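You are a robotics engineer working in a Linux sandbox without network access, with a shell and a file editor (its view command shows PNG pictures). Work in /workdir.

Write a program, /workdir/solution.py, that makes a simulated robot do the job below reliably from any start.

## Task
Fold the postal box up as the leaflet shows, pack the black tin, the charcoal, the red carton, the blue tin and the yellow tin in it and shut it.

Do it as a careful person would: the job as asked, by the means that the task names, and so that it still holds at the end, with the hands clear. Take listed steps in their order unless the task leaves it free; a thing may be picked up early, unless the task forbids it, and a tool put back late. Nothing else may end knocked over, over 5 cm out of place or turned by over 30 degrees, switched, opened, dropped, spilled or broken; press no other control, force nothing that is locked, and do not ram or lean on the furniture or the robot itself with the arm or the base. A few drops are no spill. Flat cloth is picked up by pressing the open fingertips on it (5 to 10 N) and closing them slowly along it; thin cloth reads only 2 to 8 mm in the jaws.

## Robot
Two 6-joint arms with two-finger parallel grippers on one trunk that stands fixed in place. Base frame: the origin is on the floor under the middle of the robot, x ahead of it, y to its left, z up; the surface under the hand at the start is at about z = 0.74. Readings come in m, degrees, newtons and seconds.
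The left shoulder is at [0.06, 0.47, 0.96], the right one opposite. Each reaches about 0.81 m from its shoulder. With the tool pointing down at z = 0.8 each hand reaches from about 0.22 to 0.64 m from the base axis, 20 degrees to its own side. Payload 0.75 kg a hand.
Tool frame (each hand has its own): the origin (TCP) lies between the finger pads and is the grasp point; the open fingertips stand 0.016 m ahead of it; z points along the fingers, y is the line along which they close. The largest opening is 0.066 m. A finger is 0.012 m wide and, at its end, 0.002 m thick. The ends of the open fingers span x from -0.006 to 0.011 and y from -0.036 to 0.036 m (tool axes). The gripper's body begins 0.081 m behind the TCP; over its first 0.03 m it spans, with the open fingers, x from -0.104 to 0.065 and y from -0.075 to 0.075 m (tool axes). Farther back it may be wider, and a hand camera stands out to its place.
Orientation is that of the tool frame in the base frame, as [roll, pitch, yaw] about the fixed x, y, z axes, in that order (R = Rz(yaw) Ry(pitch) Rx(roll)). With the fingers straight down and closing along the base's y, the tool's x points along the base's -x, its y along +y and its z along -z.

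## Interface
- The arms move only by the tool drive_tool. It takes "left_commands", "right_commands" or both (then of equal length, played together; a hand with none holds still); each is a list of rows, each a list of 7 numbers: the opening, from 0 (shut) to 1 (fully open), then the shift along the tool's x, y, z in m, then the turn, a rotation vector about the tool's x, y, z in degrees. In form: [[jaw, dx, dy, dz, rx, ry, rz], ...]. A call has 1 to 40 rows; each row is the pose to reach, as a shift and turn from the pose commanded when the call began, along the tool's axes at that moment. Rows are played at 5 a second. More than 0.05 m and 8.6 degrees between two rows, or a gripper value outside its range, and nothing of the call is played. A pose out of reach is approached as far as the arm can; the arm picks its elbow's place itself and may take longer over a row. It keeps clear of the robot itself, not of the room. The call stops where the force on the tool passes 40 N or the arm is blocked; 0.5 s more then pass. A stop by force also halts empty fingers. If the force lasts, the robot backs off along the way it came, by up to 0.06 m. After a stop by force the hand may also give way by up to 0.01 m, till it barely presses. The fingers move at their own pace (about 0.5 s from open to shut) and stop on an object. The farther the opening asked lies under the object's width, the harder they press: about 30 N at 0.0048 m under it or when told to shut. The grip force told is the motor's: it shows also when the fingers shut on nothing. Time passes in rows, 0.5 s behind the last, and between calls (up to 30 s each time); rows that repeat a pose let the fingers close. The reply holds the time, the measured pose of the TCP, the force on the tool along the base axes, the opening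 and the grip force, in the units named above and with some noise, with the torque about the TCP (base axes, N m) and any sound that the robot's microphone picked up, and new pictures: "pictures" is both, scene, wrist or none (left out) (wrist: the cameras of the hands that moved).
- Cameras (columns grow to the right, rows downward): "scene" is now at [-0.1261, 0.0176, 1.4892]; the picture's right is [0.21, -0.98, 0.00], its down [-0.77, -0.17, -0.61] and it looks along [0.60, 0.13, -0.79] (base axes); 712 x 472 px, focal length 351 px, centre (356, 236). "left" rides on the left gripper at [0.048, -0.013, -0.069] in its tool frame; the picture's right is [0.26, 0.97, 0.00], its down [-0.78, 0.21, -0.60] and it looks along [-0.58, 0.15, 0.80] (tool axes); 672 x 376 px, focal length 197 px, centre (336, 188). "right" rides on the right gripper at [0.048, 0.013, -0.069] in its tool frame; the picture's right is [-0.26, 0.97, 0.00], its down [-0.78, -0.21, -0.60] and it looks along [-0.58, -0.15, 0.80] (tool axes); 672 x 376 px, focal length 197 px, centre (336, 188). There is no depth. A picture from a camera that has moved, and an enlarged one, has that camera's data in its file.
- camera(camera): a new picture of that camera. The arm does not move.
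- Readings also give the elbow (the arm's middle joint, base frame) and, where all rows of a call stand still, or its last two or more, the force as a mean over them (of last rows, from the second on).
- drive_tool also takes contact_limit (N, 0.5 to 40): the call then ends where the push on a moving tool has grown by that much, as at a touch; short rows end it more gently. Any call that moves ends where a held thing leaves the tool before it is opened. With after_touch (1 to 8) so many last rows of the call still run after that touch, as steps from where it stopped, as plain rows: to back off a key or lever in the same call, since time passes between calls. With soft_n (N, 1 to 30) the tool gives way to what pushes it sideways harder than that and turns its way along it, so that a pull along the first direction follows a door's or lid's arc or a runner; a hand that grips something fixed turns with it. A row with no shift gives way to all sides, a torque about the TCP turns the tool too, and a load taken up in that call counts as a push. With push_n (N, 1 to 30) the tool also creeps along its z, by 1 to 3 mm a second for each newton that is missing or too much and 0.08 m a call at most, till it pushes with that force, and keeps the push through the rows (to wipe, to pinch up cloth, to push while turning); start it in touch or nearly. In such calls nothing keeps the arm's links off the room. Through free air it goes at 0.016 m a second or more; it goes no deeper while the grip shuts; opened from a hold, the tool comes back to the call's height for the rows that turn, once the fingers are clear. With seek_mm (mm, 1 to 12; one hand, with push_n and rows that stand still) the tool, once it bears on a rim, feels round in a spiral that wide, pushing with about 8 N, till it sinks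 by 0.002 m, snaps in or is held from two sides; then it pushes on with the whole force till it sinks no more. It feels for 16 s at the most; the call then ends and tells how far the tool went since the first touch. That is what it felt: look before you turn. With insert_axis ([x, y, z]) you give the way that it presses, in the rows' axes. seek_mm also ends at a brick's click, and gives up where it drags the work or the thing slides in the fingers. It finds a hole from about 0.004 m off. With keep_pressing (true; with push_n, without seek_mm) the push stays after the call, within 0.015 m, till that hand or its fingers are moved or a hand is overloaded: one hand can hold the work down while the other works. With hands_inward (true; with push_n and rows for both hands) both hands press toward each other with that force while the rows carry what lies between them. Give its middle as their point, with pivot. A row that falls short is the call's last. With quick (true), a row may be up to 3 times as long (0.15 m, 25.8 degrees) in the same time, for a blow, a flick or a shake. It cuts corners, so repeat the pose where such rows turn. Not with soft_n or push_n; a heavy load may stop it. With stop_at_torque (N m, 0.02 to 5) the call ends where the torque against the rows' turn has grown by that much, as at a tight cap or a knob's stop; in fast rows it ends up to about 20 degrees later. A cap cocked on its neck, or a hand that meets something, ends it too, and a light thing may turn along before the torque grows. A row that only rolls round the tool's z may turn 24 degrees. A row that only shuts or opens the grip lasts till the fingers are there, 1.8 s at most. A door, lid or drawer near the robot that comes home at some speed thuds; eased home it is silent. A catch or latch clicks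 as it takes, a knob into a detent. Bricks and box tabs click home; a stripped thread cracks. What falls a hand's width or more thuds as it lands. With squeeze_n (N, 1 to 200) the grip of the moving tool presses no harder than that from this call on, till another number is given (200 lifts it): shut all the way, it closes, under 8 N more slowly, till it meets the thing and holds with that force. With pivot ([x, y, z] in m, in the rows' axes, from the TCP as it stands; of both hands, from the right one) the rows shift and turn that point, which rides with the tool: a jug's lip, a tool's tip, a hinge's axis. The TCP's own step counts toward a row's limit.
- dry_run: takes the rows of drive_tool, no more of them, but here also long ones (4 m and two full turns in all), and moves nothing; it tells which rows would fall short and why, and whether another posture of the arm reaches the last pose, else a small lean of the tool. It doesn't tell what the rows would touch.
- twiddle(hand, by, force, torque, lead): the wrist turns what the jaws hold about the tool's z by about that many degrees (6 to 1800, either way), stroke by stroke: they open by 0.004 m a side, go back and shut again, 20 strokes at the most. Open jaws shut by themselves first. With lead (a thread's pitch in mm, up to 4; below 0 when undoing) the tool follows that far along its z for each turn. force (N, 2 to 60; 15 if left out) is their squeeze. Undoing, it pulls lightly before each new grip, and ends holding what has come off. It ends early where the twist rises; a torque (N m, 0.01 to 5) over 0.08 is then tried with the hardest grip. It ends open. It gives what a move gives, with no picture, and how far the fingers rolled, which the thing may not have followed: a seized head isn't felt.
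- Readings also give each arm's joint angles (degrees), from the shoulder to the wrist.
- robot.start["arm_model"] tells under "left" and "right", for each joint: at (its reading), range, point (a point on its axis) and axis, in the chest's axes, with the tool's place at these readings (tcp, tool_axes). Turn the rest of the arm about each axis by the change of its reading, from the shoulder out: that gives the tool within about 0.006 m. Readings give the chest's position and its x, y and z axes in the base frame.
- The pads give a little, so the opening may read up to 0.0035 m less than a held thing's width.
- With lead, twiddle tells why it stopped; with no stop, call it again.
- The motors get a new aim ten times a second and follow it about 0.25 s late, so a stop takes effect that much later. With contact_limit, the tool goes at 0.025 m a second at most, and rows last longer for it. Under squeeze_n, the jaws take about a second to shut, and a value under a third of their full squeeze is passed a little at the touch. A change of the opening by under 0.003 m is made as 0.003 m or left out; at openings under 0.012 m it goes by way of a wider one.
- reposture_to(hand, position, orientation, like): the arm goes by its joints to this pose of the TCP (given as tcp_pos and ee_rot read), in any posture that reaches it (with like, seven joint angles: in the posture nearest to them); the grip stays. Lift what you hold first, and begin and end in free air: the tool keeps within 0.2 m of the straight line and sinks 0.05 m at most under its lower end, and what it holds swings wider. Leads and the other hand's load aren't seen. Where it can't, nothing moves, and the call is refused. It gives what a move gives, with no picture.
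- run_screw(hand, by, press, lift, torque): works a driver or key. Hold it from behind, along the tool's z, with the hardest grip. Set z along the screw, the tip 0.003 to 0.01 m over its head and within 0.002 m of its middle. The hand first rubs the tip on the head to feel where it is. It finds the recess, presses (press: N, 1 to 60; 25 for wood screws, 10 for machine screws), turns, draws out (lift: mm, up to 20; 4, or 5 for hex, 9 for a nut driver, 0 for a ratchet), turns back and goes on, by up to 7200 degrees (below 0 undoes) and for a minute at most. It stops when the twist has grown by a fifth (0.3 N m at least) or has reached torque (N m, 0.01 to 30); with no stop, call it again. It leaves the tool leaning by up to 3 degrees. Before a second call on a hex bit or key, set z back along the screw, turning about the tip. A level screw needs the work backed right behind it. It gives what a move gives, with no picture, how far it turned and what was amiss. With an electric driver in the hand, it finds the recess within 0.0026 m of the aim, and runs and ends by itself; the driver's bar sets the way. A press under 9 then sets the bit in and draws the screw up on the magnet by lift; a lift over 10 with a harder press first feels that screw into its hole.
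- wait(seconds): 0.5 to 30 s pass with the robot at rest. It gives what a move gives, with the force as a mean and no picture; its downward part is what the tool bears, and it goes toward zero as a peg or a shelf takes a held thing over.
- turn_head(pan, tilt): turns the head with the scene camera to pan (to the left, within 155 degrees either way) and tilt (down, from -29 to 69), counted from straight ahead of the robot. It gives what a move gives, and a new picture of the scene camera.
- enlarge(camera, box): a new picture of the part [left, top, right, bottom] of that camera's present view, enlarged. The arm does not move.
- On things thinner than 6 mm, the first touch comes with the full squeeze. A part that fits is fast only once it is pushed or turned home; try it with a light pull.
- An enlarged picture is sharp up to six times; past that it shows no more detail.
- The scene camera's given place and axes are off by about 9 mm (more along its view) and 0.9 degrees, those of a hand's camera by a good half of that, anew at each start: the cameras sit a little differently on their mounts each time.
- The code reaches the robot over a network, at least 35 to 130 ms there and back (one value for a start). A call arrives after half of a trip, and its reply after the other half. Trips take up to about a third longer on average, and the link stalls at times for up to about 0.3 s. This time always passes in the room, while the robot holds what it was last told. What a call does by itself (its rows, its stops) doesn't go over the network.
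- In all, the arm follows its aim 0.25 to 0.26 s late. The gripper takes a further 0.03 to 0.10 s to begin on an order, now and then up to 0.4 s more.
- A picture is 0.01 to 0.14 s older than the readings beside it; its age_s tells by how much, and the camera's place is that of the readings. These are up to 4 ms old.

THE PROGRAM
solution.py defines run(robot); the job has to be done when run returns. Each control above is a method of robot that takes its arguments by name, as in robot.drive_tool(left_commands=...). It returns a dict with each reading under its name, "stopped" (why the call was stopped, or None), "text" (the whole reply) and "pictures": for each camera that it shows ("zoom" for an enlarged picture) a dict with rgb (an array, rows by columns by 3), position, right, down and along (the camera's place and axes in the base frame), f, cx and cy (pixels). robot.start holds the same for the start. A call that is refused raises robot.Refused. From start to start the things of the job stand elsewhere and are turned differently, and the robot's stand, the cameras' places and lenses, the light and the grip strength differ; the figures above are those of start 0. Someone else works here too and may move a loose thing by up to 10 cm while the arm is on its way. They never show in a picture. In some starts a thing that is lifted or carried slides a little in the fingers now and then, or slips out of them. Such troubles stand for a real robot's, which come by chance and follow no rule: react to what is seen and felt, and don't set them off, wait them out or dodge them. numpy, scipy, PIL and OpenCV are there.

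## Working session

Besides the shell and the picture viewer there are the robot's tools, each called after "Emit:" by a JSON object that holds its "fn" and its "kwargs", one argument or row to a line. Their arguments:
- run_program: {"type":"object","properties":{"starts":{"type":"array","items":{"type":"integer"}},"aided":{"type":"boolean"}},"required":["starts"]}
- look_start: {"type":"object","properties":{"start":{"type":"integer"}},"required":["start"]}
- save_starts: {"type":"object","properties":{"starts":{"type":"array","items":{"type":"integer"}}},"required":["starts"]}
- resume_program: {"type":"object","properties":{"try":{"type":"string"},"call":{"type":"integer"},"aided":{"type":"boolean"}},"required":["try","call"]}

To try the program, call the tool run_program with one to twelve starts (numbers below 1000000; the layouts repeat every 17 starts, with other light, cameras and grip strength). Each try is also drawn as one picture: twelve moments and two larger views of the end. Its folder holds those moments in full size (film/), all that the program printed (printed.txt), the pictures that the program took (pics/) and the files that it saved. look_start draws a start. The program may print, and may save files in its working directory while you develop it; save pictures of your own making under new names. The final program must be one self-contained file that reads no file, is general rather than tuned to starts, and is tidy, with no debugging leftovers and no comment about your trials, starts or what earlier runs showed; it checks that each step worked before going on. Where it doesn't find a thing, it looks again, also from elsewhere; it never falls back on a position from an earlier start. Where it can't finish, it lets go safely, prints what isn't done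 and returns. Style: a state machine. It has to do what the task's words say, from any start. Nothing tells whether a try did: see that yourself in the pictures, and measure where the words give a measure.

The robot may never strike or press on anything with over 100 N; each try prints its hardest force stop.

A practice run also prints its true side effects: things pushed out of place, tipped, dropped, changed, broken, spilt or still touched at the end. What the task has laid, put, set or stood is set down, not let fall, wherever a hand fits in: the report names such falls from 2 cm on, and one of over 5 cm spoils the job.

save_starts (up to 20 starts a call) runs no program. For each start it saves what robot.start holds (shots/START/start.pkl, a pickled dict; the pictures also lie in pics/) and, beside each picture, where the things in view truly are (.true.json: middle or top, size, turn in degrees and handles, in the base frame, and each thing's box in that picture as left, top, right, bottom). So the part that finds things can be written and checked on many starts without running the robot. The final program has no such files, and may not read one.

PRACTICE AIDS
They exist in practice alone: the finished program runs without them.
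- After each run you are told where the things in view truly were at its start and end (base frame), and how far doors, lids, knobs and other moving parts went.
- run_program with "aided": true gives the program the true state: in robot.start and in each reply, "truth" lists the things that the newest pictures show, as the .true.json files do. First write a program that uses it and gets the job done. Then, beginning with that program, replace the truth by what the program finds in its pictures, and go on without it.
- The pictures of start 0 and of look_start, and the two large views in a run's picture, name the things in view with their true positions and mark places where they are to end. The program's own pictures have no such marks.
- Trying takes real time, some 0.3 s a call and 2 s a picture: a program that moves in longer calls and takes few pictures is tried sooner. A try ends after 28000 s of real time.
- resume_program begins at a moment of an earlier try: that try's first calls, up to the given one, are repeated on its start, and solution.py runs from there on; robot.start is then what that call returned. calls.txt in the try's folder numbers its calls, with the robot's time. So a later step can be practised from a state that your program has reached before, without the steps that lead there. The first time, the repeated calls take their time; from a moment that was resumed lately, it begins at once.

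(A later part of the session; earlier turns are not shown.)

View /tmp/a.png

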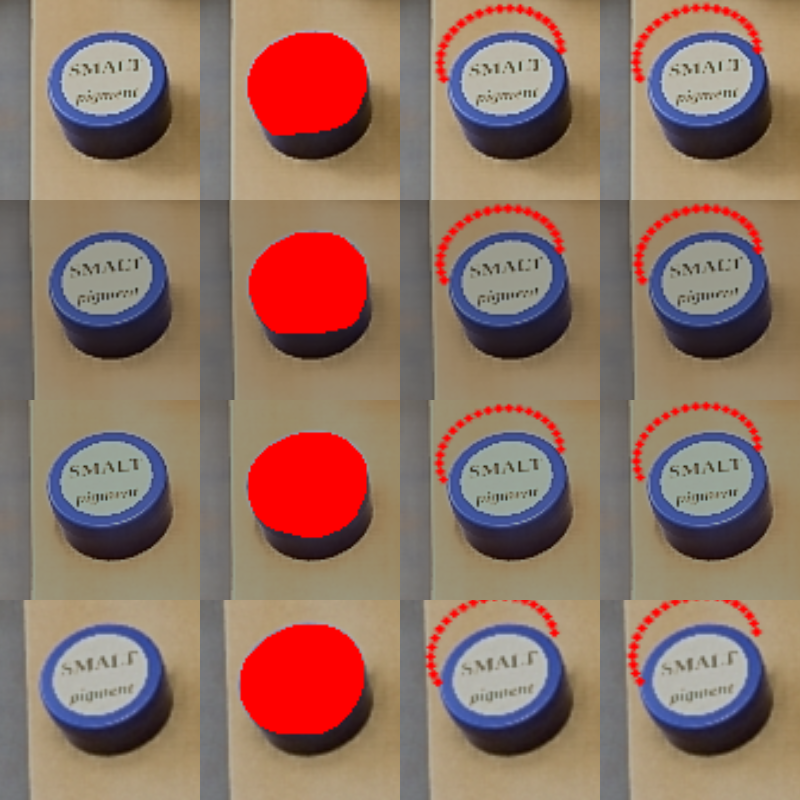

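```bash
cd /workdir && wc -l src/*.py && cat src/c_model.py && cat src/d_see.py
```

```text
   134 src/a_geom.py
   411 src/b_arm.py
   254 src/c_model.py
   344 src/d_see.py
   228 src/e_sight.py
   237 src/f_sides.py
    80 src/g_ears.py
   196 src/h_front.py
   151 src/i_lid.py
   186 src/j_pack.py
    94 src/k_shut.py
    95 src/l_move.py
   279 src/z_run.py
  2689 total

# ------------------------------------------------------- the box as a model
# The blank's frame: origin under the middle of its floor, x toward the near side, y toward the lid.

CARD = 0.003
HALF_X, HALF_Y, WALL = 0.0965, 0.0815, 0.0467
EAR_Y, LID_X, LID_Y, FLAP_Y, TOP_Y, INNER_Y = 0.078, 0.092, 0.1294, 0.281, -0.1296, -0.1362
TABS = 0.032, 0.073
NEAR, FAR, FRONT, BACK = 1, -1, -1, 1

# The creases that stay square once the inner wall is down.
TUCKED = dict.fromkeys([('side', NEAR), ('side', FAR), ('ear', NEAR, FRONT), ('ear', FAR, FRONT),
                        'front', 'top', 'inner'], 90)


class Panel:
    """A convex piece of the blank. Its outline begins and ends on the crease that it hangs on."""

    def __init__(self, parent, outline):
        self.parent = parent
        self.outline = np.column_stack([outline, np.zeros(len(outline))])
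        middle = self.outline.mean(axis=0)
        self.sides = list(zip(self.outline, np.roll(self.outline, -1, axis=0)))
        normals = [unit(np.cross(b - a, Z)) for a, b in self.sides]
        self.normals = np.array([n * np.sign(n @ (a - middle)) for n, a in zip(normals, self.outline)])
        self.pivot, self.axis = self.outline[0], np.cross(Z, self.normals[-1])

    def beyond(self, points):
        """How far each point lies outside the outline; below 0 inside."""
        return (points @ self.normals.T - (self.outline * self.normals).sum(axis=1)).max(axis=1)


def make_panels():
    def both(*half):
        return [*half, *[(-x, y) for x, y in reversed(half)]]

    panels = {
        'floor': Panel(None, both((HALF_X, -HALF_Y), (HALF_X, HALF_Y))),
        'front': Panel('floor', both((0.0962, -HALF_Y), (0.0962, TOP_Y))),
        'top': Panel('front', both((0.0925, TOP_Y), (0.0925, INNER_Y))),
        'inner': Panel('top', both((0.0923, INNER_Y), (0.0898, -0.1803))),
        'back': Panel('floor', both((0.0955, HALF_Y), (0.0955, LID_Y))),
        'lid': Panel('back', both((LID_X, LID_Y), (LID_X, FLAP_Y))),
        'flap': Panel('lid', both((0.0868, FLAP_Y), (0.0753, 0.3208))),
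    }
    for s in (NEAR, FAR):
        def half(*points):
            return [(s * x, y) for x, y in points]
        rim = HALF_X + WALL
        panels['side', s] = Panel('floor', half((HALF_X, -EAR_Y), (rim, -EAR_Y), (rim, EAR_Y), (HALF_X, EAR_Y)))
        for t, end in ((FRONT, 0.1366), (BACK, 0.1326)):
            panels['ear', s, t] = Panel(('side', s), half(
                (0.0988, t * EAR_Y), (0.0988, t * end), (0.1312, t * end), (0.1413, t * (end - 0.0196)),
                (0.1413, t * EAR_Y)))
        panels['wing', s] = Panel('lid', half(
            (LID_X, 0.135), (0.0995, 0.1365), (0.1065, 0.1415), (0.1149, 0.150), (0.123, 0.1625), (0.1312, 0.1785),
            (0.1312, 0.2592), (LID_X, 0.2744)))
    return panels


PANELS = make_panels()


def make_rims(spacing=0.005):
    """Points along each panel's outline: place, outward normal, and the crease it lies on, if any."""
    rims = {}
    for name, panel in PANELS.items():
        rim = []
        for k, ((a, b), normal) in enumerate(zip(panel.sides, panel.normals)):
            crease = name if k == len(panel.sides) - 1 and panel.parent else None
            for other, child in PANELS.items():
                if child.parent == name and child.normals[-1] @ normal < -0.999:
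                    crease = other
            n = max(1, round(np.linalg.norm(b - a) / spacing))
            rim += [(a + (b - a) * (i + 0.5) / n, normal, crease) for i in range(n)]
        rims[name] = [r for r in rim if not (name == 'inner' and TABS[0] < abs(r[0][0]) < TABS[1] and r[2] is None)]
    for s in (NEAR, FAR):
        for x in s * np.arange(TABS[0] + 0.006, TABS[1] - 0.005, spacing):
            rims['floor'] += [(np.array([x, -0.0766, 0]), Y, None), (np.array([x, -0.0722, 0]), -Y, None)]
    return {name: (np.array([r[0] for r in rim]), np.array([r[1] for r in rim]), [r[2] for r in rim])
            for name, rim in rims.items()}


RIMS = make_rims()


class Thing:
    """Something on the table, described by named values: its place, its turn and, for the box, its creases."""

    def __init__(self, values):
        self.values = v = {'z': TABLE, 'roll': 0.0, **values}
        self.centre = np.array([v['x'], v['y'], v['z']])
        self.R = turn(Z, v['yaw']) @ turn(X, v['roll'])
        self.x, self.y = self.R[:, 0], self.R[:, 1]

    def __getitem__(self, name):
        return self.values[name]

    def __call__(self, x, y, z=0.0):
        return self.centre + self.R @ (x, y, z)

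    def but(self, values):
        return type(self)({**self.values, **values})

    def local(self, points):
        return (points - self.centre) @ self.R

    def frame(self, name):
        return self.R, self.centre

    def place(self, name, points):
        R, p = self.frame(name)
        return points @ R.T + p


class Box(Thing):
    """Where the blank lies and how far each of its creases is folded."""

    def __init__(self, values):
        super().__init__({**dict.fromkeys(PANELS, 0.0), **values})
        self.frames = {}

    def frame(self, name):
        """Turn and shift that take a panel's middle plane from the flat blank to the room."""
        if name not in self.frames:
            panel = PANELS[name]
            if panel.parent is None:
                self.frames[name] = self.R, self(0, 0, CARD / 2)
            else:
                R, p = self.frame(panel.parent)
                fold = turn(panel.axis, self[name])
                self.frames[name] = R @ fold, p + R @ (panel.pivot - fold @ panel.pivot)
        return self.frames[name]

    def on(self, name, x, y, z=0.0):
        """Where a point of the flat blank is now."""
        R, p = self.frame(name)
        return p + R @ (x, y, z)

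    def holds(self, good):
        x, y, _ = self.local(good.centre)
        return abs(x) < HALF_X and abs(y) < HALF_Y

    def pieces(self):
        return [self.place(name, panel.outline) for name, panel in PANELS.items()]

    def distance(self, points, names=PANELS):
        """Roughly how far each point is from the nearest of these panels."""
        gaps = []
        for name in names:
            panel, (R, p) = PANELS[name], self.frame(name)
            local = (points - p) @ R
            gaps.append(np.hypot(np.maximum(panel.beyond(local), 0), local[:, 2]))
        return np.min(gaps, axis=0) - CARD / 2

    def hides(self, points, eye, skip):
        """Which of the points lie behind a panel as seen from the eye."""
        hidden = np.zeros(len(points), bool)
        for name, panel in PANELS.items():
            if name != skip:
                R, p = self.frame(name)
                local, e = (points - p) @ R, (eye - p) @ R
                through = (local[:, 2] * e[2] < 0) & (np.abs(local[:, 2]) > 0.001)
                if through.any():
                    q = local[through]
                    hidden[through] |= panel.beyond(q + (e - q) * (q[:, 2] / (q[:, 2] - e[2]))[:, None]) < 0.002
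        return hidden

    def edges(self, eye):
        """The points on the panels' outlines that are in view, on the face turned to the eye."""
        found = {}
        for name, (points, normals, creases) in RIMS.items():
            R, p = self.frame(name)
            points = points + Z * CARD / 2 * np.sign((eye - p) @ R[:, 2])
            keep = np.array([c is None or abs(self[c]) > 40 for c in creases])
            keep &= ~self.hides(self.place(name, points), eye, name)
            if keep.any():
                found[name] = points[keep], normals[keep]
        return found


# Size across, along and up; place in the box; and the test that its colour passes.
Kind = namedtuple('Kind', 'size slot colour')
GOODS = {
    'black tin': Kind((0.046, 0.072, 0.020), (0.002, 0.030), lambda r, g, b: (r < 58) & (g < 1.1 * r) & (b > 0.55 * g)),
    'charcoal': Kind((0.030, 0.085, 0.020), (-0.055, 0.025), lambda r, g, b: (g > 1.12 * r) & (g > 1.1 * b)),
    'red carton': Kind((0.026, 0.078, 0.018), (0.055, 0.028), lambda r, g, b: (r > 1.75 * g) & (r > 40)),
    'blue tin': Kind((0.04, 0.04, 0.021), (-0.008, -0.039), lambda r, g, b: (b > 1.2 * r) & (b > 1.2 * g)),
    'yellow tin': Kind((0.04, 0.04, 0.021), (0.047, -0.039),
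                       lambda r, g, b: (1.93 * g > b + r + 12) & (r > g) & (g > 1.42 * b)),
}
BOARD, TIN_BEVEL = 0.748, 0.002


def black_or_glaring(r, g, b):
    return (g < 1.1 * r) & (b > 0.88 * g - 6)


class Good(Thing):
    """One of the things to be packed; its y axis runs along it. If it leans, its middle stands `rise` higher."""

    def __init__(self, values):
        super().__init__(values)
        self.name = values['name']
        self.kind, self.fallen = GOODS[self.name], values.get('fallen', False)
        self.width, self.length, self.height = self.kind.size[::-1] if self.fallen else self.kind.size
        self.round, self.tin = self.width == self.length, self.name.endswith('tin')
        self.rise = abs(sin(self['roll'])) * self.length / 2

    def postures(self):
        """A carton that has fallen may lie on its side."""
        return [self] if self.tin else [self.but({'fallen': fallen}) for fallen in (False, True)]

    def at(self, point):
        return self.but(dict(zip('xyz', point)))

    def facing(self, yaw):
        """The same good, with its y axis counted from another of its like sides."""
        return self.but({'yaw': yaw, 'roll': self['roll'] * cos(yaw - self['yaw'])})

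    def leans_on(self, box):
        x, y, z = self.local(np.array([box.on('top', x, TOP_Y) for x in np.linspace(-0.09, 0.09, 19)])).T
        return ((np.abs(x) < self.width / 2) & (np.abs(y) < self.length / 2 + 0.008) & (np.abs(z) < 0.012)).any()

    def rim(self):
        """Points round its foot, and the outward normals there."""
        if self.round:
            normals = np.array([turn(Z, a) @ X for a in range(0, 360, 10)])
            return normals * self.width / 2, normals
        half = np.array([self.width, self.length, 0]) / 2
        rim = [((n + t * np.cross(Z, n)) * half, n) for n in (X, Y, -X, -Y) for t in np.linspace(-0.85, 0.85, 10)]
        return np.array(rim).transpose(1, 0, 2)

    def pieces(self):
        """What shows of it in its own colour. The black tin's wall mirrors the ground, so its lid has to do."""
        foot = self.rim()[0] if self.round else np.array([(x * self.width / 2, y * self.length / 2, 0)
                                                          for x in (-1, 1) for y in (-1, 1)])
        top = foot + self.height * Z
        return [self.place(self.name, top if self.tin and not self.round else np.vstack([foot, top]))]

    def edges(self, eye):
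        """Its outline against what lies round it."""
        points, normals = self.rim()
        facing = normals @ unit(self.local(eye) * (1, 1, 0))
        if self.tin:
            points, normals, facing = (values[facing < 0.3] for values in (points, normals, facing))
            points = points - (not self.round) * TIN_BEVEL * (normals + Z)
        return {self.name: (points + np.outer((facing < 0) | self.tin, self.height * Z), normals)}

    def distance(self, points):
        x, y, z = self.local(points).T
        beside = (np.hypot(x, y) - self.width / 2 if self.round else
                  np.maximum(np.abs(x) - self.width / 2, np.abs(y) - self.length / 2))
        return np.maximum(beside, z - self.height)

# ------------------------------------------------------------------- seeing

GREY, BRIGHT = 128, 165
CARD_ON_TABLE = np.array([1.48, 1.27, 0.98])


class View:
    """A picture with its camera. R holds the picture's right, its down and the way it looks.

    Colours are scaled so that the table, given as `grey`, comes out a neutral GREY.
    `mask` marks the stuff that is looked for, card at first; `clear` marks what is not the robot.
    """

    def __init__(self, picture, grey=GREY, eye=None, R=None):
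        self.eye = np.array(picture['position'], float) if eye is None else eye
        self.R = camera_axes(picture) if R is None else R
        self.f, self.middle = picture['f'], np.array([picture['cx'], picture['cy']]) - 0.5
        self.rgb = (np.asarray(picture['rgb']) * (GREY / np.asarray(grey))).astype(np.float32)
        self.smooth = cv2.GaussianBlur(self.rgb, (0, 0), 0.7)
        r, g, b = cv2.split(self.smooth + 6)
        warm = (r > 1.2 * b) & (r > 1.03 * g) & (r < 1.45 * g) & (g > 1.08 * b)
        dark = (r < 0.3 * BRIGHT).astype(np.uint8)
        robot = cv2.dilate(cv2.morphologyEx(dark, cv2.MORPH_OPEN, np.ones((7, 7), np.uint8)), np.ones((5, 5), np.uint8))
        self.mask = (warm & (robot == 0)).astype(np.float32)
        self.clear = self.free = 1 - robot.astype(np.float32)

    def looking_for(self, colour):
        view = copy.copy(self)
        mask = cv2.morphologyEx(colour(*cv2.split(self.smooth + 6)).astype(np.uint8), cv2.MORPH_CLOSE, np.ones((3, 3)))
        for contour in cv2.findContours(mask, cv2.RETR_EXTERNAL, cv2.CHAIN_APPROX_SIMPLE)[0]:
            if cv2.minEnclosingCircle(contour)[1] < 0.06 * self.f:
                cv2.fillConvexPoly(mask, cv2.convexHull(contour), 1)
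        view.mask = mask.astype(np.float32)
        view.clear, view.free = 1 - view.mask, np.ones_like(view.mask)
        return view

    def seen_from(self, eye, R):
        view = copy.copy(self)
        view.eye, view.R = eye, R
        return view

    def zoomed(self, point, most, count):
        """The view from places nearer to a point and farther off, as a told place is least sure along the view."""
        return [self.seen_from(self.eye + d * unit(point - self.eye), self.R) for d in np.linspace(-most, most, count)]

    def project(self, points):
        d = (points - self.eye) @ self.R
        return self.middle + self.f * d[..., :2] / np.maximum(d[..., 2:], 0.01)

    def sample(self, image, pixels):
        u, v = np.moveaxis(pixels.astype(np.float32), -1, 0)
        return cv2.remap(image, u, v, cv2.INTER_LINEAR)

    def edge_profiles(self, box, edges, reach):
        """For each outline point: its pixel, the normal there, and how much the colour steps along that normal."""
        points = np.vstack([box.place(name, p) for name, (p, n) in edges.items()])
        normals = np.vstack([n @ box.frame(name)[0].T for name, (p, n) in edges.items()])
        tangents = np.vstack([np.cross(n, Z) @ box.frame(name)[0].T for name, (p, n) in edges.items()])
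        uv = self.project(points)
        along = self.project(points + 0.0012 * tangents) - uv
        across = along[:, ::-1] * (1, -1) / (np.linalg.norm(along, axis=1, keepdims=True) + 1e-9)
        across *= np.sign(((self.project(points + 0.001 * normals) - uv) * across).sum(axis=1, keepdims=True) + 1e-9)
< truncated lines 333-336 >
... * change[..., 2])) / BRIGHT
        inside = self.sample(self.mask, line)[:, :-6] * self.sample(self.clear, line)[:, 6:]
        in_picture = ((line > 1) & (line < np.array(self.rgb.shape[1::-1]) - 2)).all(axis=2)
        return uv, across, step * inside * in_picture[:, :-6] * in_picture[:, 6:]

    def match(self, box, edges, reach):
        """The nearest strong edge to each outline point: its pixel, its normal and how far to trust it."""
        uv, across, step = self.edge_profiles(box, edges, reach + 1)
        offsets = np.arange(-reach - 1, reach + 2)
        peak = (step >= np.roll(step, 1, axis=1)) & (step >= np.roll(step, -1, axis=1))
        k = (np.sqrt(step) * peak * np.exp(-(offsets / (1.3 * reach)) ** 2))[:, 1:-1].argmax(axis=1) + 1
        a, b, c = (step[np.arange(len(k)), k + i] for i in (-1, 0, 1))
        found = offsets[k] + np.clip((c - a) / (2 * (2 * b - a - c) + 1e-6), -0.5, 0.5)
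        return uv + across * found[:, None], across, np.clip((b - 0.04) / 0.08, 0, 1)

    def agreement(self, box):
        """The share of the outline that lies on an edge, of the part that the robot doesn't hide."""
        edges = box.edges(self.eye)
        if not edges:
            return 0.0
        uv, _, step = self.edge_profiles(box, edges, 1)
        return np.clip((step.max(axis=1) - 0.04) / 0.08, 0, 1).sum() / (self.sample(self.free, uv[None]).sum() + 5)

    def outline(self, box, edges):
        return self.project(np.vstack([box.place(name, p) for name, (p, _) in edges.items()]))


def align(scene_for, expected, spread, reaches, start=None):
    """Fit parameters so that outlines fall on the pictures' edges.

    scene_for(x) gives the box and the views; spread is how far each parameter may stray from the expected one.
    Returns the parameters and the share of the outline that lies on an edge.
    """
    x0, x, spread = (np.array(v, float) for v in (expected, expected if start is None else start, spread))
    share = 0.0
    for reach in reaches:
        box, views = scene_for(x)
        edges = [box.edges(view.eye) for view in views]
        target, across, trust = (np.concatenate(m) for m in
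                                 zip(*(view.match(box, e, reach) for view, e in zip(views, edges))))

        def misses(x):
            box, views = scene_for(x)
            return ((np.vstack([view.outline(box, e) for view, e in zip(views, edges)]) - target) * across).sum(axis=1)

        r = misses(x)
        J = np.column_stack([(misses(x + 0.01 * spread * d) - r) / 0.01 for d in np.eye(len(x))])
        d = np.zeros(len(x))
        for scale in np.maximum(reach * np.array([0.6, 0.4, 0.25, 0.2, 0.15]), 0.6):
            w = trust / (1 + ((r + J @ d) / scale) ** 2) ** 2 / (3 * scale) ** 2
            d = np.linalg.solve(J.T @ (w[:, None] * J) + np.eye(len(x)), -J.T @ (w * r) - (x - x0) / spread)
        x = x + d * spread
        share = (trust * (np.abs(r + J @ d) < 1.2)).mean()
    return x, share


GRID = 0.004
GRID_X, GRID_Y = np.arange(0.10, 0.85, GRID), np.arange(-0.80, 0.50, GRID)


def plan_of(view, image, z=TABLE):
    """An image of the view as seen from straight above; rows run along x, columns along y."""
    x, y = np.meshgrid(GRID_X, GRID_Y, indexing='ij')
    return view.sample(image, view.project(np.stack([x, y, np.full_like(x, z)], axis=-1)))


def table_colour(picture):
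    """The colour of the table in a wide picture: the least warm of what covers much of it."""
    view = View(picture)
    colours = plan_of(view, view.smooth)[np.ix_((GRID_X > 0.3) & (GRID_X < 0.52), (GRID_Y > -0.5) & (GRID_Y < 0.3))]
    colours = colours[(colours.min(axis=2) > 55) & (colours.max(axis=2) < 245)]
    ranked = colours[np.argsort(colours[:, 0] / colours[:, 2])]
    return np.median(ranked[len(ranked) // 20:len(ranked) // 4], axis=0) if len(ranked) > 100 else GREY


def card_colour(pictures, box):
    """The colour of the flat blank in close pictures of it."""
    spots = np.array([[box(x, y) for x in np.linspace(-0.07, 0.07, 10) for y in np.linspace(-0.14, 0.26, 30)]])
    colours = np.vstack([view.sample(view.smooth, view.project(spots))[0] for view in map(View, pictures)])
    return np.median(colours[colours.min(axis=1) > 55], axis=0)


def shadow(thing, eye, corner, shape):
    """Mask of the table's cells that a thing hides from the eye, in a grid that begins at this corner."""
    mask = np.zeros(shape, np.uint8)
    for points in thing.pieces():
        rays = points - eye
        cells = ((eye + rays * (TABLE - eye[2]) / rays[:, 2:])[:, :2] - corner) / GRID
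        cv2.fillConvexPoly(mask, cv2.convexHull(np.round(cells[:, ::-1] * 16).astype(np.int32)), 1, shift=4)
    return mask


def find(view, thing, yaws, span=9.0):
    """How well the best patch of a thing's colour and shape fits, and the thing there. Far patches count less."""
    half, margin = (90, 13) if isinstance(thing, Box) else (22, 7)
    plan, best = cv2.copyMakeBorder(plan_of(view, view.mask), *[half] * 4, cv2.BORDER_CONSTANT), (-1, thing)
    where = 1 / (1 + (np.hypot(GRID_X[:, None] - thing['x'], GRID_Y - thing['y']) / span) ** 2)
    for yaw in yaws:
        shape = shadow(thing.but({'yaw': yaw}), view.eye, thing.centre[:2] - half * GRID, (2 * half + 1,) * 2)
        ring = cv2.dilate(shape, np.ones((margin, margin), np.uint8)) - shape
        pattern = (shape / max(1, shape.sum()) - 0.8 * ring / max(1, ring.sum())).astype(np.float32)
        _, score, _, (j, i) = cv2.minMaxLoc(cv2.matchTemplate(plan, pattern, cv2.TM_CCORR) * where)
        if score > best[0]:
            best = score, thing.but({'x': GRID_X[i], 'y': GRID_Y[j], 'yaw': yaw})
    return best


def sharp_edges(image, low, high):
    """Where brightness or colour steps, in light and shade alike."""
    shade = np.clip(110 * np.log(image / BRIGHT) + 200, 0, 255).astype(np.uint8)
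    return cv2.Canny(shade, low, high, L2gradient=True) > 0


class Table:
    """The table's near edge and a map of how high the things on it may stand, made while the blank is flat."""

    LOW, HIGH, LEAFLET_SLOPE, PLATE_HIDES = 0.012, 0.055, 5, 0.244

    def __init__(self, view, blank, goods):
        plan = plan_of(view, view.smooth) + 4
        r, g, b = cv2.split(np.log(plan / GREY))
        borders = sharp_edges(plan, 35, 60)
        plain = (-0.35 < r - b) & (r - b < 0.21) & (np.abs(r - g) < 0.13) & (g > -1) & ~borders
        plain = cv2.morphologyEx(plain.astype(np.uint8), cv2.MORPH_OPEN, np.ones((3, 3), np.uint8))
        plain |= cv2.dilate(shadow(blank, view.eye, (GRID_X[0], GRID_Y[0]), plain.shape), np.ones((5, 5), np.uint8))
        plain[GRID_X < self.PLATE_HIDES] = 0
        _, parts, sizes, _ = cv2.connectedComponentsWithStats(plain, connectivity=4)
        wide = (sizes[:, cv2.CC_STAT_AREA] > 800) & (GRID_X[sizes[:, cv2.CC_STAT_TOP]] < 0.45)
        free = (wide[parts] & (parts > 0)).astype(np.uint8)
        ahead = free[:, (GRID_Y > -0.45) & (GRID_Y < 0.2) & free.any(axis=0)]
        floor = blank.place('floor', PANELS['floor'].outline)
        self.edge = min(np.median(GRID_X[ahead.argmax(axis=0)]) - GRID, floor[:, 0].min() - 0.005)
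        free = cv2.morphologyEx(free, cv2.MORPH_CLOSE, np.ones((3, 3), np.uint8), iterations=2)
        free[GRID_X < self.edge + 0.015] = 1
        self.apart, depth = (GRID * cv2.distanceTransform(m, cv2.DIST_L2, 5) for m in (free, 1 - free))
        self.height = np.full(free.shape, self.HIGH)
        for good in goods:
            self.height[np.hypot(GRID_X[:, None] - good['x'], GRID_Y - good['y']) < 0.125] = self.LOW
        behind = GRID_X > max(good['x'] for good in goods) + 0.055
        self.height[behind] = np.clip(self.LEAFLET_SLOPE * depth[behind], self.HIGH, 0.31)

    @staticmethod
    def cells(points):
        return tuple(np.clip(np.round((points[..., k] - axis[0]) / GRID).astype(int), 0, len(axis) - 1)
                     for k, axis in enumerate((GRID_X, GRID_Y)))

    def gap(self, points, picking=False):
        """How far each point is from what stands on the table; for picking, the goods' board is left out."""
        apart, height = self.apart[self.cells(points)], self.height[self.cells(points)]
        above = np.where(picking & (height == self.LOW), 1.0, points[:, 2] - TABLE - height)
        return np.where(apart > 0, np.maximum(apart - GRID / 2, above), above)


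class Likeness:
    """Scores how well a box, drawn at half size, explains a view's outline and its sharp edges.

    Some folds look alike from the head, so those of the expected box have a head start.
    """

    def __init__(self, view, expected, head_start=0):
        self.view, self.expected, self.head_start = view, expected, head_start
        self.card = cv2.resize(view.mask, None, fx=0.5, fy=0.5, interpolation=cv2.INTER_AREA)
        small = cv2.resize(view.smooth, None, fx=0.5, fy=0.5, interpolation=cv2.INTER_AREA)
        self.edges = sharp_edges(small + 15, 55, 90) & (cv2.dilate(self.card, np.ones((3, 3))) > 0.5)
        rows, columns = np.indices(self.card.shape, np.float32)
        self.rays = np.dstack([(2 * np.dstack([columns, rows]) + 0.5 - view.middle) / view.f, np.ones_like(rows)])

    def draw(self, box):
        """Which panel each pixel shows, counted from 1."""
        view, size = self.view, np.array(self.card.shape[::-1])
        labels, nearest = np.zeros(self.card.shape, np.uint8), np.full(self.card.shape, 9.0)
        for label, (name, panel) in enumerate(PANELS.items(), 1):
            R, p = box.frame(name)
            corners = box.place(name, np.vstack([panel.outline + Z * CARD / 2, panel.outline - Z * CARD / 2]))
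            uv, depths = (view.project(corners) - 0.5) / 2, (corners - view.eye) @ view.R[:, 2]
            low, high = (np.clip(v, 0, size).astype(int) for v in (uv.min(axis=0), uv.max(axis=0) + 2))
            if (high > low).all():
                part = np.s_[low[1]:high[1], low[0]:high[0]]
                mask = np.zeros_like(labels[part])
                cv2.fillConvexPoly(mask, cv2.convexHull(np.round((uv - low) * 16).astype(np.int32)), 1, shift=4)
                depth = (p - view.eye) @ R[:, 2] / (self.rays[part] @ (view.R.T @ R[:, 2]) + 1e-9)
                depth = np.clip(depth, depths.min(), depths.max())
                shown = (mask > 0) & (depth < nearest[part])
                labels[part][shown], nearest[part][shown] = label, depth[shown]
        return labels

    def __call__(self, box):
        labels = self.draw(box)
        borders = cv2.morphologyEx(labels, cv2.MORPH_GRADIENT, np.ones((2, 2), np.uint8)) > 0
        near = cv2.morphologyEx(labels, cv2.MORPH_GRADIENT, np.ones((4, 4), np.uint8)) > 0
        surprise = min(self.head_start, 2 * sum(abs(box[name] - self.expected[name]) for name in PANELS))
        unlike = np.abs((labels > 0) - self.card).sum()
        return (self.edges & near).sum() - 0.25 * borders.sum() - 0.15 * unlike - surprise


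def best_angles(likeness, box, ranges):
    """The box with the creases named in ranges at the angles that look most like the view."""
    scores = {}
    low, high = np.array(list(ranges.values()), float).T
    expected = np.clip([box[name] for name in ranges], low, high)

    def score(angles):
        key = tuple(np.round(angles, 1))
        if key not in scores:
            scores[key] = likeness(box.but(dict(zip(ranges, key))))
        return scores[key]

    def climb(angles):
        moves = [np.array(m) for m in itertools.product((0, -1, 1), repeat=len(angles)) if np.abs(m).sum() <= 2]
        for size in (8, 4, 4, 2, 2, 1):
            angles = max((np.clip(angles + size * m, low, high) for m in moves), key=score)
        return angles

    count = min(30, round(150 ** (1 / len(ranges))))
    grid = sorted(itertools.product(*np.linspace(low, high, count).T), key=lambda a: -score(np.array(a)))
    return box.but(dict(zip(ranges, max((climb(np.array(a)) for a in [expected, *grid[:3]]), key=score))))


def fit_box(views, box, spreads, reaches):
    """The box with the values named in spreads fitted to the views, and the share of its outline that fits."""
    def scene_for(x):
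        return box.but(dict(zip(spreads, x))), views
    x, share = align(scene_for, [box[name] for name in spreads], list(spreads.values()), reaches)
    return scene_for(x)[0], share


def fit_good(view, good):
    """The share of a good's outline that fits a view, less for an unlikely posture, and the good as fitted."""
    for reaches in (14, 9, 5), (5, 3, 2, 2):
        good, _ = fit_box([view], good, {'x': 0.01, 'y': 0.01, 'yaw': 12}, reaches)
    return view.agreement(good) - 0.1 * (good.fallen or good.rise > 0), good


def sameness(before, after, good, reach=12):
    """How alike a held good looks in two pictures of the hand's camera, if it may shift by a few pixels."""
    def detail(view):
        shade = np.log(cv2.GaussianBlur(view.rgb, (0, 0), 1.5).sum(axis=2) + 60)
        return shade - cv2.GaussianBlur(shade, (0, 0), 6)

    mask = np.zeros(before.mask.shape, np.uint8)
    cv2.fillConvexPoly(mask, cv2.convexHull(before.project(good.pieces()[0]).astype(np.int32)), 1)
    x, y, w, h = cv2.boundingRect(mask)
    pattern = (detail(before) * mask)[y:y + h, x:x + w]
    around = np.pad(detail(after), reach)[y:y + h + 2 * reach, x:x + w + 2 * reach]
    return cv2.matchTemplate(around, pattern, cv2.TM_CCORR_NORMED, mask=mask[y:y + h, x:x + w]).max()


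def fit_blank(view, box):
    """The view and the flat blank that agree best."""
    pairs = [(view, fit_box([view], box, {'x': 0.02, 'y': 0.02, 'yaw': 5}, (20, 14, 10, 6, 3))[0])
             for view in view.zoomed(box.centre, 0.075, 11)]
    return max(pairs, key=lambda pair: View.agreement(*pair))


def fit_camera(told, view, seen, box):
    """The view with its camera moved, as little from the told place as may be, so that what was seen is the box."""
    def scene_for(x):
        return box, [view.seen_from(told.eye + told.R @ x[:3], from_rotvec(x[3:]) @ told.R)]

    start = [*(box(*seen.local(view.eye)) - told.eye) @ told.R, *to_rotvec(box.R @ seen.R.T @ view.R @ told.R.T)]
    x, _ = align(scene_for, np.zeros(6), [0.012, 0.012, 0.03, 1, 1, 1], (16, 12, 8, 5, 3, 2, 2, 2), start)
    return scene_for(x)[1][0]


def fit_arm(arm, shots, box, loose):
    """The arm's errors from pictures of the flat blank, as (joints, picture); loose lets the blank move too."""
    views = [View(picture, arm.grey) for _, picture in shots]
    n = len(arm.errors)

    def scene_for(x):
        return (box.but(dict(zip(('x', 'y', 'yaw'), x[n:]))),
                [view.seen_from(*arm.camera_pose(q, picture, x[:n])) for view, (q, picture) in zip(views, shots)])

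    start = [*np.zeros(n), box['x'], box['y'], box['yaw']]
    spread = [*arm.ERROR_SPREAD, *np.array([0.02, 0.02, 1.0]) * (1 if loose else 1e-3)]
    x, _ = align(scene_for, start, spread, (45, 35, 28, 20, 14, 10, 7, 5, 3, 2, 2))
    box, views = scene_for(x)
    return x[:n], box, [view.agreement(box) for view in views]
```

```bash
cd /workdir && cat src/e_sight.py && cat dev/y2.py dev/y3.py && head -30 src/a_geom.py
```

```text
def best_of(readings, enough=math.inf):
    """The best of some pairs of a fit and a thing. They are only taken till one fits well enough."""
    best = -math.inf, None
    for reading in readings:
        best = max(best, reading, key=itemgetter(0))
        if best[0] > enough:
            break
    return best


class Sight:
    """The head's camera, set right by the flat blank, and the tracking of the box with it."""

    def __init__(self, rig):
        self.rig, self.pose, self.grey, self.whole = rig, (None, None), GREY, None

    def turn_to(self, pan, tilt):
        picture = self.rig.call('turn_head', pan=pan, tilt=tilt)['pictures']['scene']
        self.pose, self.grey = (None, None), table_colour(picture)
        self.whole = View(picture, self.grey)

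    def wide(self):
        return View(self.rig.call('camera', camera='scene')['pictures']['scene'], self.grey, *self.pose)

    def close_up(self, points, margin):
        """An enlarged view that holds these points."""
        whole = self.whole if self.pose[0] is None else self.whole.seen_from(*self.pose)
        uv = whole.project(points)
        size = np.array(whole.rgb.shape[1::-1])
        half = size * min(0.5, ((np.ptp(uv, axis=0) / 2 + margin) / size).max())
        middle = np.clip((uv.min(axis=0) + uv.max(axis=0)) / 2, half, size - half)
        reply = self.rig.call('enlarge', camera='scene', box=[int(v) for v in (*(middle - half), *(middle + half))])
        return View(reply['pictures']['zoom'], self.grey, *self.pose)

    def view_of(self, *boxes):
        return self.close_up(np.vstack([box.place(name, PANELS[name].outline) for box in boxes for name in PANELS]), 14)

    def read_box(self, likeness, box, loose):
        """Fit the box to a view; loose gives the range of each crease that may have turned, unless it is home."""
        view, lying = likeness.view, {'x': 0.02, 'y': 0.02, 'yaw': 5}
        loose = {name: limits for name, limits in loose.items() if box[name] < limits[1] + 10}
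        square = TUCKED if box['inner'] > 80 else {}
        box, _ = fit_box([view], box.but(square), lying, (20, 14, 9, 6, 4, 3))
        if loose:
            box = best_angles(likeness, box, loose)
        folded = [name for name in PANELS if name in loose or abs(box[name]) > 3 and name not in square]
        return fit_box([view], box, {**lying, **dict.fromkeys(folded, 2)}, (5, 4, 3, 2, 2))[0]

    def best_reading(self, guesses, loose, head_start):
        """The box as it best explains a close view, from several guesses; and the share of its outline that fits."""
        least = {name: low for name, (low, _) in loose.items()}
        likeness = Likeness(self.view_of(*guesses, guesses[0].but(least)), guesses[0], head_start)
        found = max((self.read_box(likeness, guess, loose) for guess in guesses), key=likeness)
        return likeness.view.agreement(found), found

    def survey(self, guesses, loose, head_start=0):
        """Find the box again, starting from how it may be: there, then all over the table, then from above."""
        fit, found = self.best_reading(guesses, loose, head_start)
        for look, enough in (self.wide, 0.55), (partial(self.view_from_above, guesses[0].centre), 0.38):
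            with suppress(Setback):
                if fit < enough:
                    view = look()
                    moved = [find(view, guess, guess['yaw'] + np.arange(-60, 61, 4))[1] for guess in guesses]
                    fit, found = best_of([(fit, found), self.best_reading(moved, loose, head_start)])
        self.fit = fit  # dev
        if fit < 0.35:
            raise Setback('lost sight of the box')
        self.rig.box = found
        return found

    def hand_view(self, arm):
        picture = self.rig.call('camera', camera=arm.hand)['pictures'][arm.hand]
        return View(picture, arm.grey, *arm.camera_pose(arm.joints, picture))

    def view_round(self, centre, span):
        return self.close_up(centre + span * np.array([X + Y, X - Y, -X + Y, -X - Y]), 0)

    def view_from_above(self, point):
        """What the left hand's camera sees of a place."""
        arm = self.rig.left
        if not arm.errors.any():
            raise Setback('the left arm has not been measured yet')
        ways = [tip_way(point + 0.13 * Z - d * outward(arm.hand, point), tool_axes(-X, 0, pitch), OPEN)
                for d in (0, 0.05, 0.1) for pitch in (20, 35)]
        ways = [way for way in ways if self.rig.room(way.p + HAND_POINTS @ way.R.T).min() > 0.02]
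        arm.jump(arm.first_that_fits(lambda way: [way], ways))
        arm.grip(OPEN)
        view = self.hand_view(arm)
        arm.park()
        return view

    def stand(self, view, good):
        """The good moved along the line of sight till it stands on what lies under it."""
        def at(level):
            ray = good.centre - view.eye
            return good.at(view.eye + ray * (level + good.rise - view.eye[2]) / ray[2])

        return at(self.rig.level_under(at(TABLE + CARD)))

    def leanings(self, view, good):
        """How a long good that looks like this one may lean on the front wall, if it fell across it."""
        box, middle = self.rig.box, good(0, 0, good.height / 2)
        for roll, side, yaw in itertools.product((36, 42, 49, 57), (-1, 1), range(-45, 46, 15)):
            leaning = good.but({'roll': side * roll, 'yaw': box['yaw'] + yaw})
            leaning = self.stand(view, leaning.at(middle - leaning.R[:, 2] * good.height / 2))
            if box['inner'] > 80 and not good.round and leaning.leans_on(box):
                yield leaning

    def read_good(self, view, good, span):
        """How well the good fits a view, and the good as it fits best; `span` is how far off it is likely to be."""
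        view = view.looking_for(good.kind.colour)
        rest, readings = copy.copy(view), [fit_good(view, self.stand(view, good))]
        rest.mask, flat = view.mask.copy(), self.stand(view, good.but({'roll': 0}))
        for _ in range(3):
            if max(fit for fit, _ in readings) > 0.7:
                break
            score, patch = find(rest, flat, [flat['yaw']] if flat.round else flat['yaw'] + np.arange(-90, 90, 10), span)
            patch = self.stand(view, patch)
            postures = [*patch.postures(), *self.leanings(view, patch)]
            readings += [(0.6 * score, patch), *(fit_good(view, posture) for posture in postures)]
            cv2.fillConvexPoly(rest.mask, cv2.convexHull(view.project(patch.pieces()[0]).astype(np.int32)), 0)
        print('     fits', good.name, np.round([r[0] for r in readings], 2)) if len(readings) > 1 else None  # dev
        return best_of(readings)

    def find_good(self, good, view):
        """Look for a good in this view, then farther round where it was, then from above."""
        def readings():
            yield self.read_good(view, good, 0.3)
            for span in (0.2, 0.35):
                yield self.read_good(self.view_round(good.centre, span), good, 0.4)
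            for point in good.centre, self.rig.box.centre:
                with suppress(Setback):
                    yield self.read_good(self.view_from_above(point), good, 0.4)

        fit, found = best_of(readings(), 0.45)
        if fit < 0.25:
            raise Setback(f'the {good.name} is not to be seen')
        self.rig.goods[good.name] = found

    def find_goods(self):
        """The goods outside the box and on top come first. One that another covers stays where it was."""
        goods = sorted(self.rig.goods.values(), key=lambda good: (self.rig.box.holds(good), -good['z']))
        view = self.close_up(np.array([good.centre + 0.08 * d for good in goods for d in (X + Y, -X - Y)]), 0)
        for good in goods:
            if not self.rig.covers(good):
                self.find_good(good, view)

    def at_hand(self, good):
        """A good as the left hand's camera shows it at the fingers; None if it is not to be made out there."""
        colour = black_or_glaring if good.name == 'black tin' else good.kind.colour
        view = self.hand_view(self.rig.left).looking_for(colour)
        fit, found = best_of(fit_good(view, posture.at(good(0, y))) for posture in good.postures()
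                             for y in (0, 0.01, -0.01, 0.02, -0.02, 0.03, -0.03))
        print('     at hand', round(fit, 2), (good.local(found.centre) * 1000).round(1), round(found['yaw'] - good['yaw']))  # dev
        return found if fit > 0.4 else None

    def map_table(self):
        """Find the goods, the ones of a rare colour first, and all else that stands round the flat blank."""
        rig, wide = self.rig, self.wide()
        middle = rig.goods.get('red carton') or best_of(
            find(wide.looking_for(GOODS[name].colour), Good({'name': name, **WORKSPACE, 'yaw': 180}),
                 range(90, 270, 10), 0.6) for name in ('charcoal', 'red carton'))[1]
        view = self.view_round(middle.centre, 0.22)
        for name in GOODS:
            self.find_good(Good({'name': name, 'x': middle['x'], 'y': middle['y'], 'z': BOARD, 'yaw': 180}), view)
        rig.table = Table(wide, rig.box, rig.goods.values())

    def set_by(self, view, seen, box):
        """Set the head's camera right by a blank whose true place is known."""
        view = fit_camera(self.whole, view, seen, box)
        self.pose = view.eye, view.R
        print('   set by', seen.centre, box.centre, view.eye - self.whole.eye, to_rotvec(view.R @ self.whole.R.T))  # dev
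        if np.linalg.norm(self.survey([box], {}).centre - box.centre) > 0.002:
            raise Setback('the head\'s pictures do not agree')

    def find_blank(self):
        flat = Box({**WORKSPACE, 'yaw': 0})
        for pan, tilt in ((-8, 55), (-25, 50), (10, 50)):
            self.turn_to(pan, tilt)
            score, box = best_of(find(view, flat, range(0, 360, 4)) for view in self.whole.zoomed(flat.centre, 0.04, 3))
            if score > 0.45:
                view, box = fit_blank(self.view_of(box), box)
                with suppress(Setback):
                    return self.set_by(view, box, box)
        raise Setback('found no flat box')

    def calibration_ways(self, arm, box, count):
        """Varied poses from which the hand's camera looks at the blank."""
        picture = self.rig.call('camera', camera=arm.hand)['pictures'][arm.hand]
        gaze = arm.read()[1].T @ picture['along']
        dice, ways = np.random.default_rng(0), []
        span, aim = ((-0.15, 0.2), box(0, 0.03)) if arm.hand == 'right' else ((-0.36, 0.05), box(0, -0.08))
        for _ in range(20000):
            spot = box(*dice.uniform((-0.14, span[0], 0.06), (0.14, span[1], 0.13)))
            heading, side = (turn(Z, a) @ X for a in dice.uniform(0, 360, 2))
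            way = tip_way(spot, turn(side, dice.uniform(0, 45)) @ tool_axes(heading), OPEN)
            ray = way.R @ gaze
            if (ray[2] < -0.6 and np.linalg.norm(spot - ray * (spot[2] + 0.06 - TABLE) / ray[2] - aim) < 0.14
                    and self.rig.room(way.p + HAND_POINTS @ way.R.T).min() > 0.03
                    and arm.strain([way], np.eye(3)) < -4):
                ways.append(way)
                if len(ways) == count:
                    break
        return sorted(ways, key=lambda way: arm.joints_for(way, None, np.eye(3))[5])

    def calibrate(self, arm, count):
        """Learn from the flat blank how far an arm is from its readings. The right arm also sets the head's camera."""
        box, shots, first = self.rig.box, [], arm is self.rig.right
        for way in self.calibration_ways(arm, box, count):
            with suppress(Setback):
                arm.jump(way, flip=np.eye(3))
                self.rig.call('wait', seconds=0.5)
                picture = self.rig.call('camera', camera=arm.hand)['pictures'][arm.hand]
                shots.append((arm.joints, picture))
        arm.park()
        view = self.view_of(box)
        if len(shots) < 6 or np.linalg.norm(self.read_box(Likeness(view, box), box, {}).centre - box.centre) > 0.002:
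            raise Setback('the box was moved while the arm was being measured')
        arm.grey = card_colour([picture for _, picture in shots], box) / CARD_ON_TABLE
        errors, fitted, agreements = fit_arm(arm, shots, box, first)
        print('agree', np.round(agreements, 2))  # dev
        if np.median(agreements) < 0.6:
            raise Setback(f'the {arm.hand} hand\'s pictures do not agree')
        arm.errors = errors
        if first:
            self.set_by(view, box, fitted)
exec(open('/workdir/dev/h1.py').read())
import os,re
log=lambda *a: None
def truth_of(s,n):
    for cam in ('scene','left','right'):
        if n in things(s%17,cam): return things(s%17,cam)[n]
def first_views():
    """(start, view of the goods with the camera set by the true blank)"""
    if os.path.exists('/tmp/fv.pkl'): D=pickle.load(open('/tmp/fv.pkl','rb'))
    else: D={}
    for d in sorted(glob.glob('/workdir/runs/*')):
        s=int(d.split('start')[1]); P=d+'/pics/'
        if int(d.split('/')[-1][:3])<85 or s in D or not all(os.path.exists(P+f) for f in ('003_scene.png','005_zoom.png','007_zoom.png','006_scene.png')): continue
        p=loadpic(P+'003_scene.png'); grey=table_colour(p); whole=View(p,grey); t=truth_of(s,'postal box')
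        blank=Box({'x':t['centre'][0],'y':t['centre'][1],'yaw':t['yaw']})
        v=View(loadpic(P+'005_zoom.png'),grey); v,seen=fit_blank(v,blank); v=fit_camera(whole,v,seen,blank)
        D[s]=(P+'007_zoom.png',grey,v.eye,v.R)
    pickle.dump(D,open('/tmp/fv.pkl','wb'))
    return {s:View(loadpic(f),*r) for s,(f,*r) in D.items()}
def crop(v,c,im=None,k=100):
    u,w=v.project(np.array(c)); h=0.034*v.f/np.linalg.norm(c-v.eye); im=v.rgb.clip(0,255).astype(np.uint8) if im is None else im
    return cv2.warpAffine(im,np.array([[k/2/h,0,k/2-u*k/2/h],[0,k/2/h,k/2-w*k/2/h]]),(k,k))[:,:,::-1].copy()
if __name__=='__main__':
    ims=[]
    for s,v in first_views().items():
        t=truth_of(s,'yellow tin'); m=v.looking_for(GOODS['yellow tin'].colour)
        g=Good({'name':'yellow tin','x':t['centre'][0],'y':t['centre'][1],'z':BOARD,'yaw':180}); f,h=fit_good(m,g)
        im=crop(v,t['centre']); cv2.putText(im,f'{s} {f:.2f}',(0,11),0,0.42,(255,0,0),1); ims.append(im)
    print(len(ims)); sheet(ims,12)
exec(open('/workdir/dev/y2.py').read().split("if __name__")[0])
old=Good.edges
def whole(self,eye):
    if not self.round: return old(self,eye)
    points, normals = self.rim(); facing = normals @ unit(self.local(eye) * (1, 1, 0))
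    return {self.name: (points + np.outer(facing < 0, self.height * Z), normals)}
job=load('102_start151','decide',0); sight=job.sight; V=first_views()
for n in ('yellow tin','blue tin'):
  for name,fn in (('old',old),('whole',whole)):
    Good.edges=fn; R=[]
    for s,v in V.items():
        if s in (117,121): continue
        t=truth_of(s,n); c=truth_of(s,'red carton')['centre']; job.rig.table=None; job.rig.goods={}; job.rig.box=Box({'x':0.4,'y':-0.5,'yaw':180})
        f,h=sight.read_good(v,Good({'name':n,'x':c[0],'y':c[1],'z':BOARD,'yaw':180}),0.3)
        R.append((s,f,*(1000*(h.centre[:2]-t['centre'][:2]))))
    R=np.array(R); k=np.argsort(R[:,1])[:5]
    print(n,name,'fit med %.2f'%np.median(R[:,1]),'worst',[(int(s),round(f,2)) for s,f in R[k,:2]],'err mean',R[:,2:].mean(0).round(1),'sd',R[:,2:].std(0).round(1),'max',np.abs(R[:,2:]).max(0).round(1))
import copy
import itertools
import math
import re
from collections import Counter, namedtuple
from contextlib import contextmanager, suppress
from functools import cache, partial
from operator import itemgetter

import cv2
import numpy as np
from scipy.spatial.distance import cdist
from scipy.spatial.transform import Rotation

# ---------------------------------------------------------------- geometry

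X, Y, Z = np.eye(3)


def sin(a):
    return np.sin(np.radians(a))


def cos(a):
    return np.cos(np.radians(a))


def unit(v):
    v = np.asarray(v, float)
    return v / np.linalg.norm(v)
```

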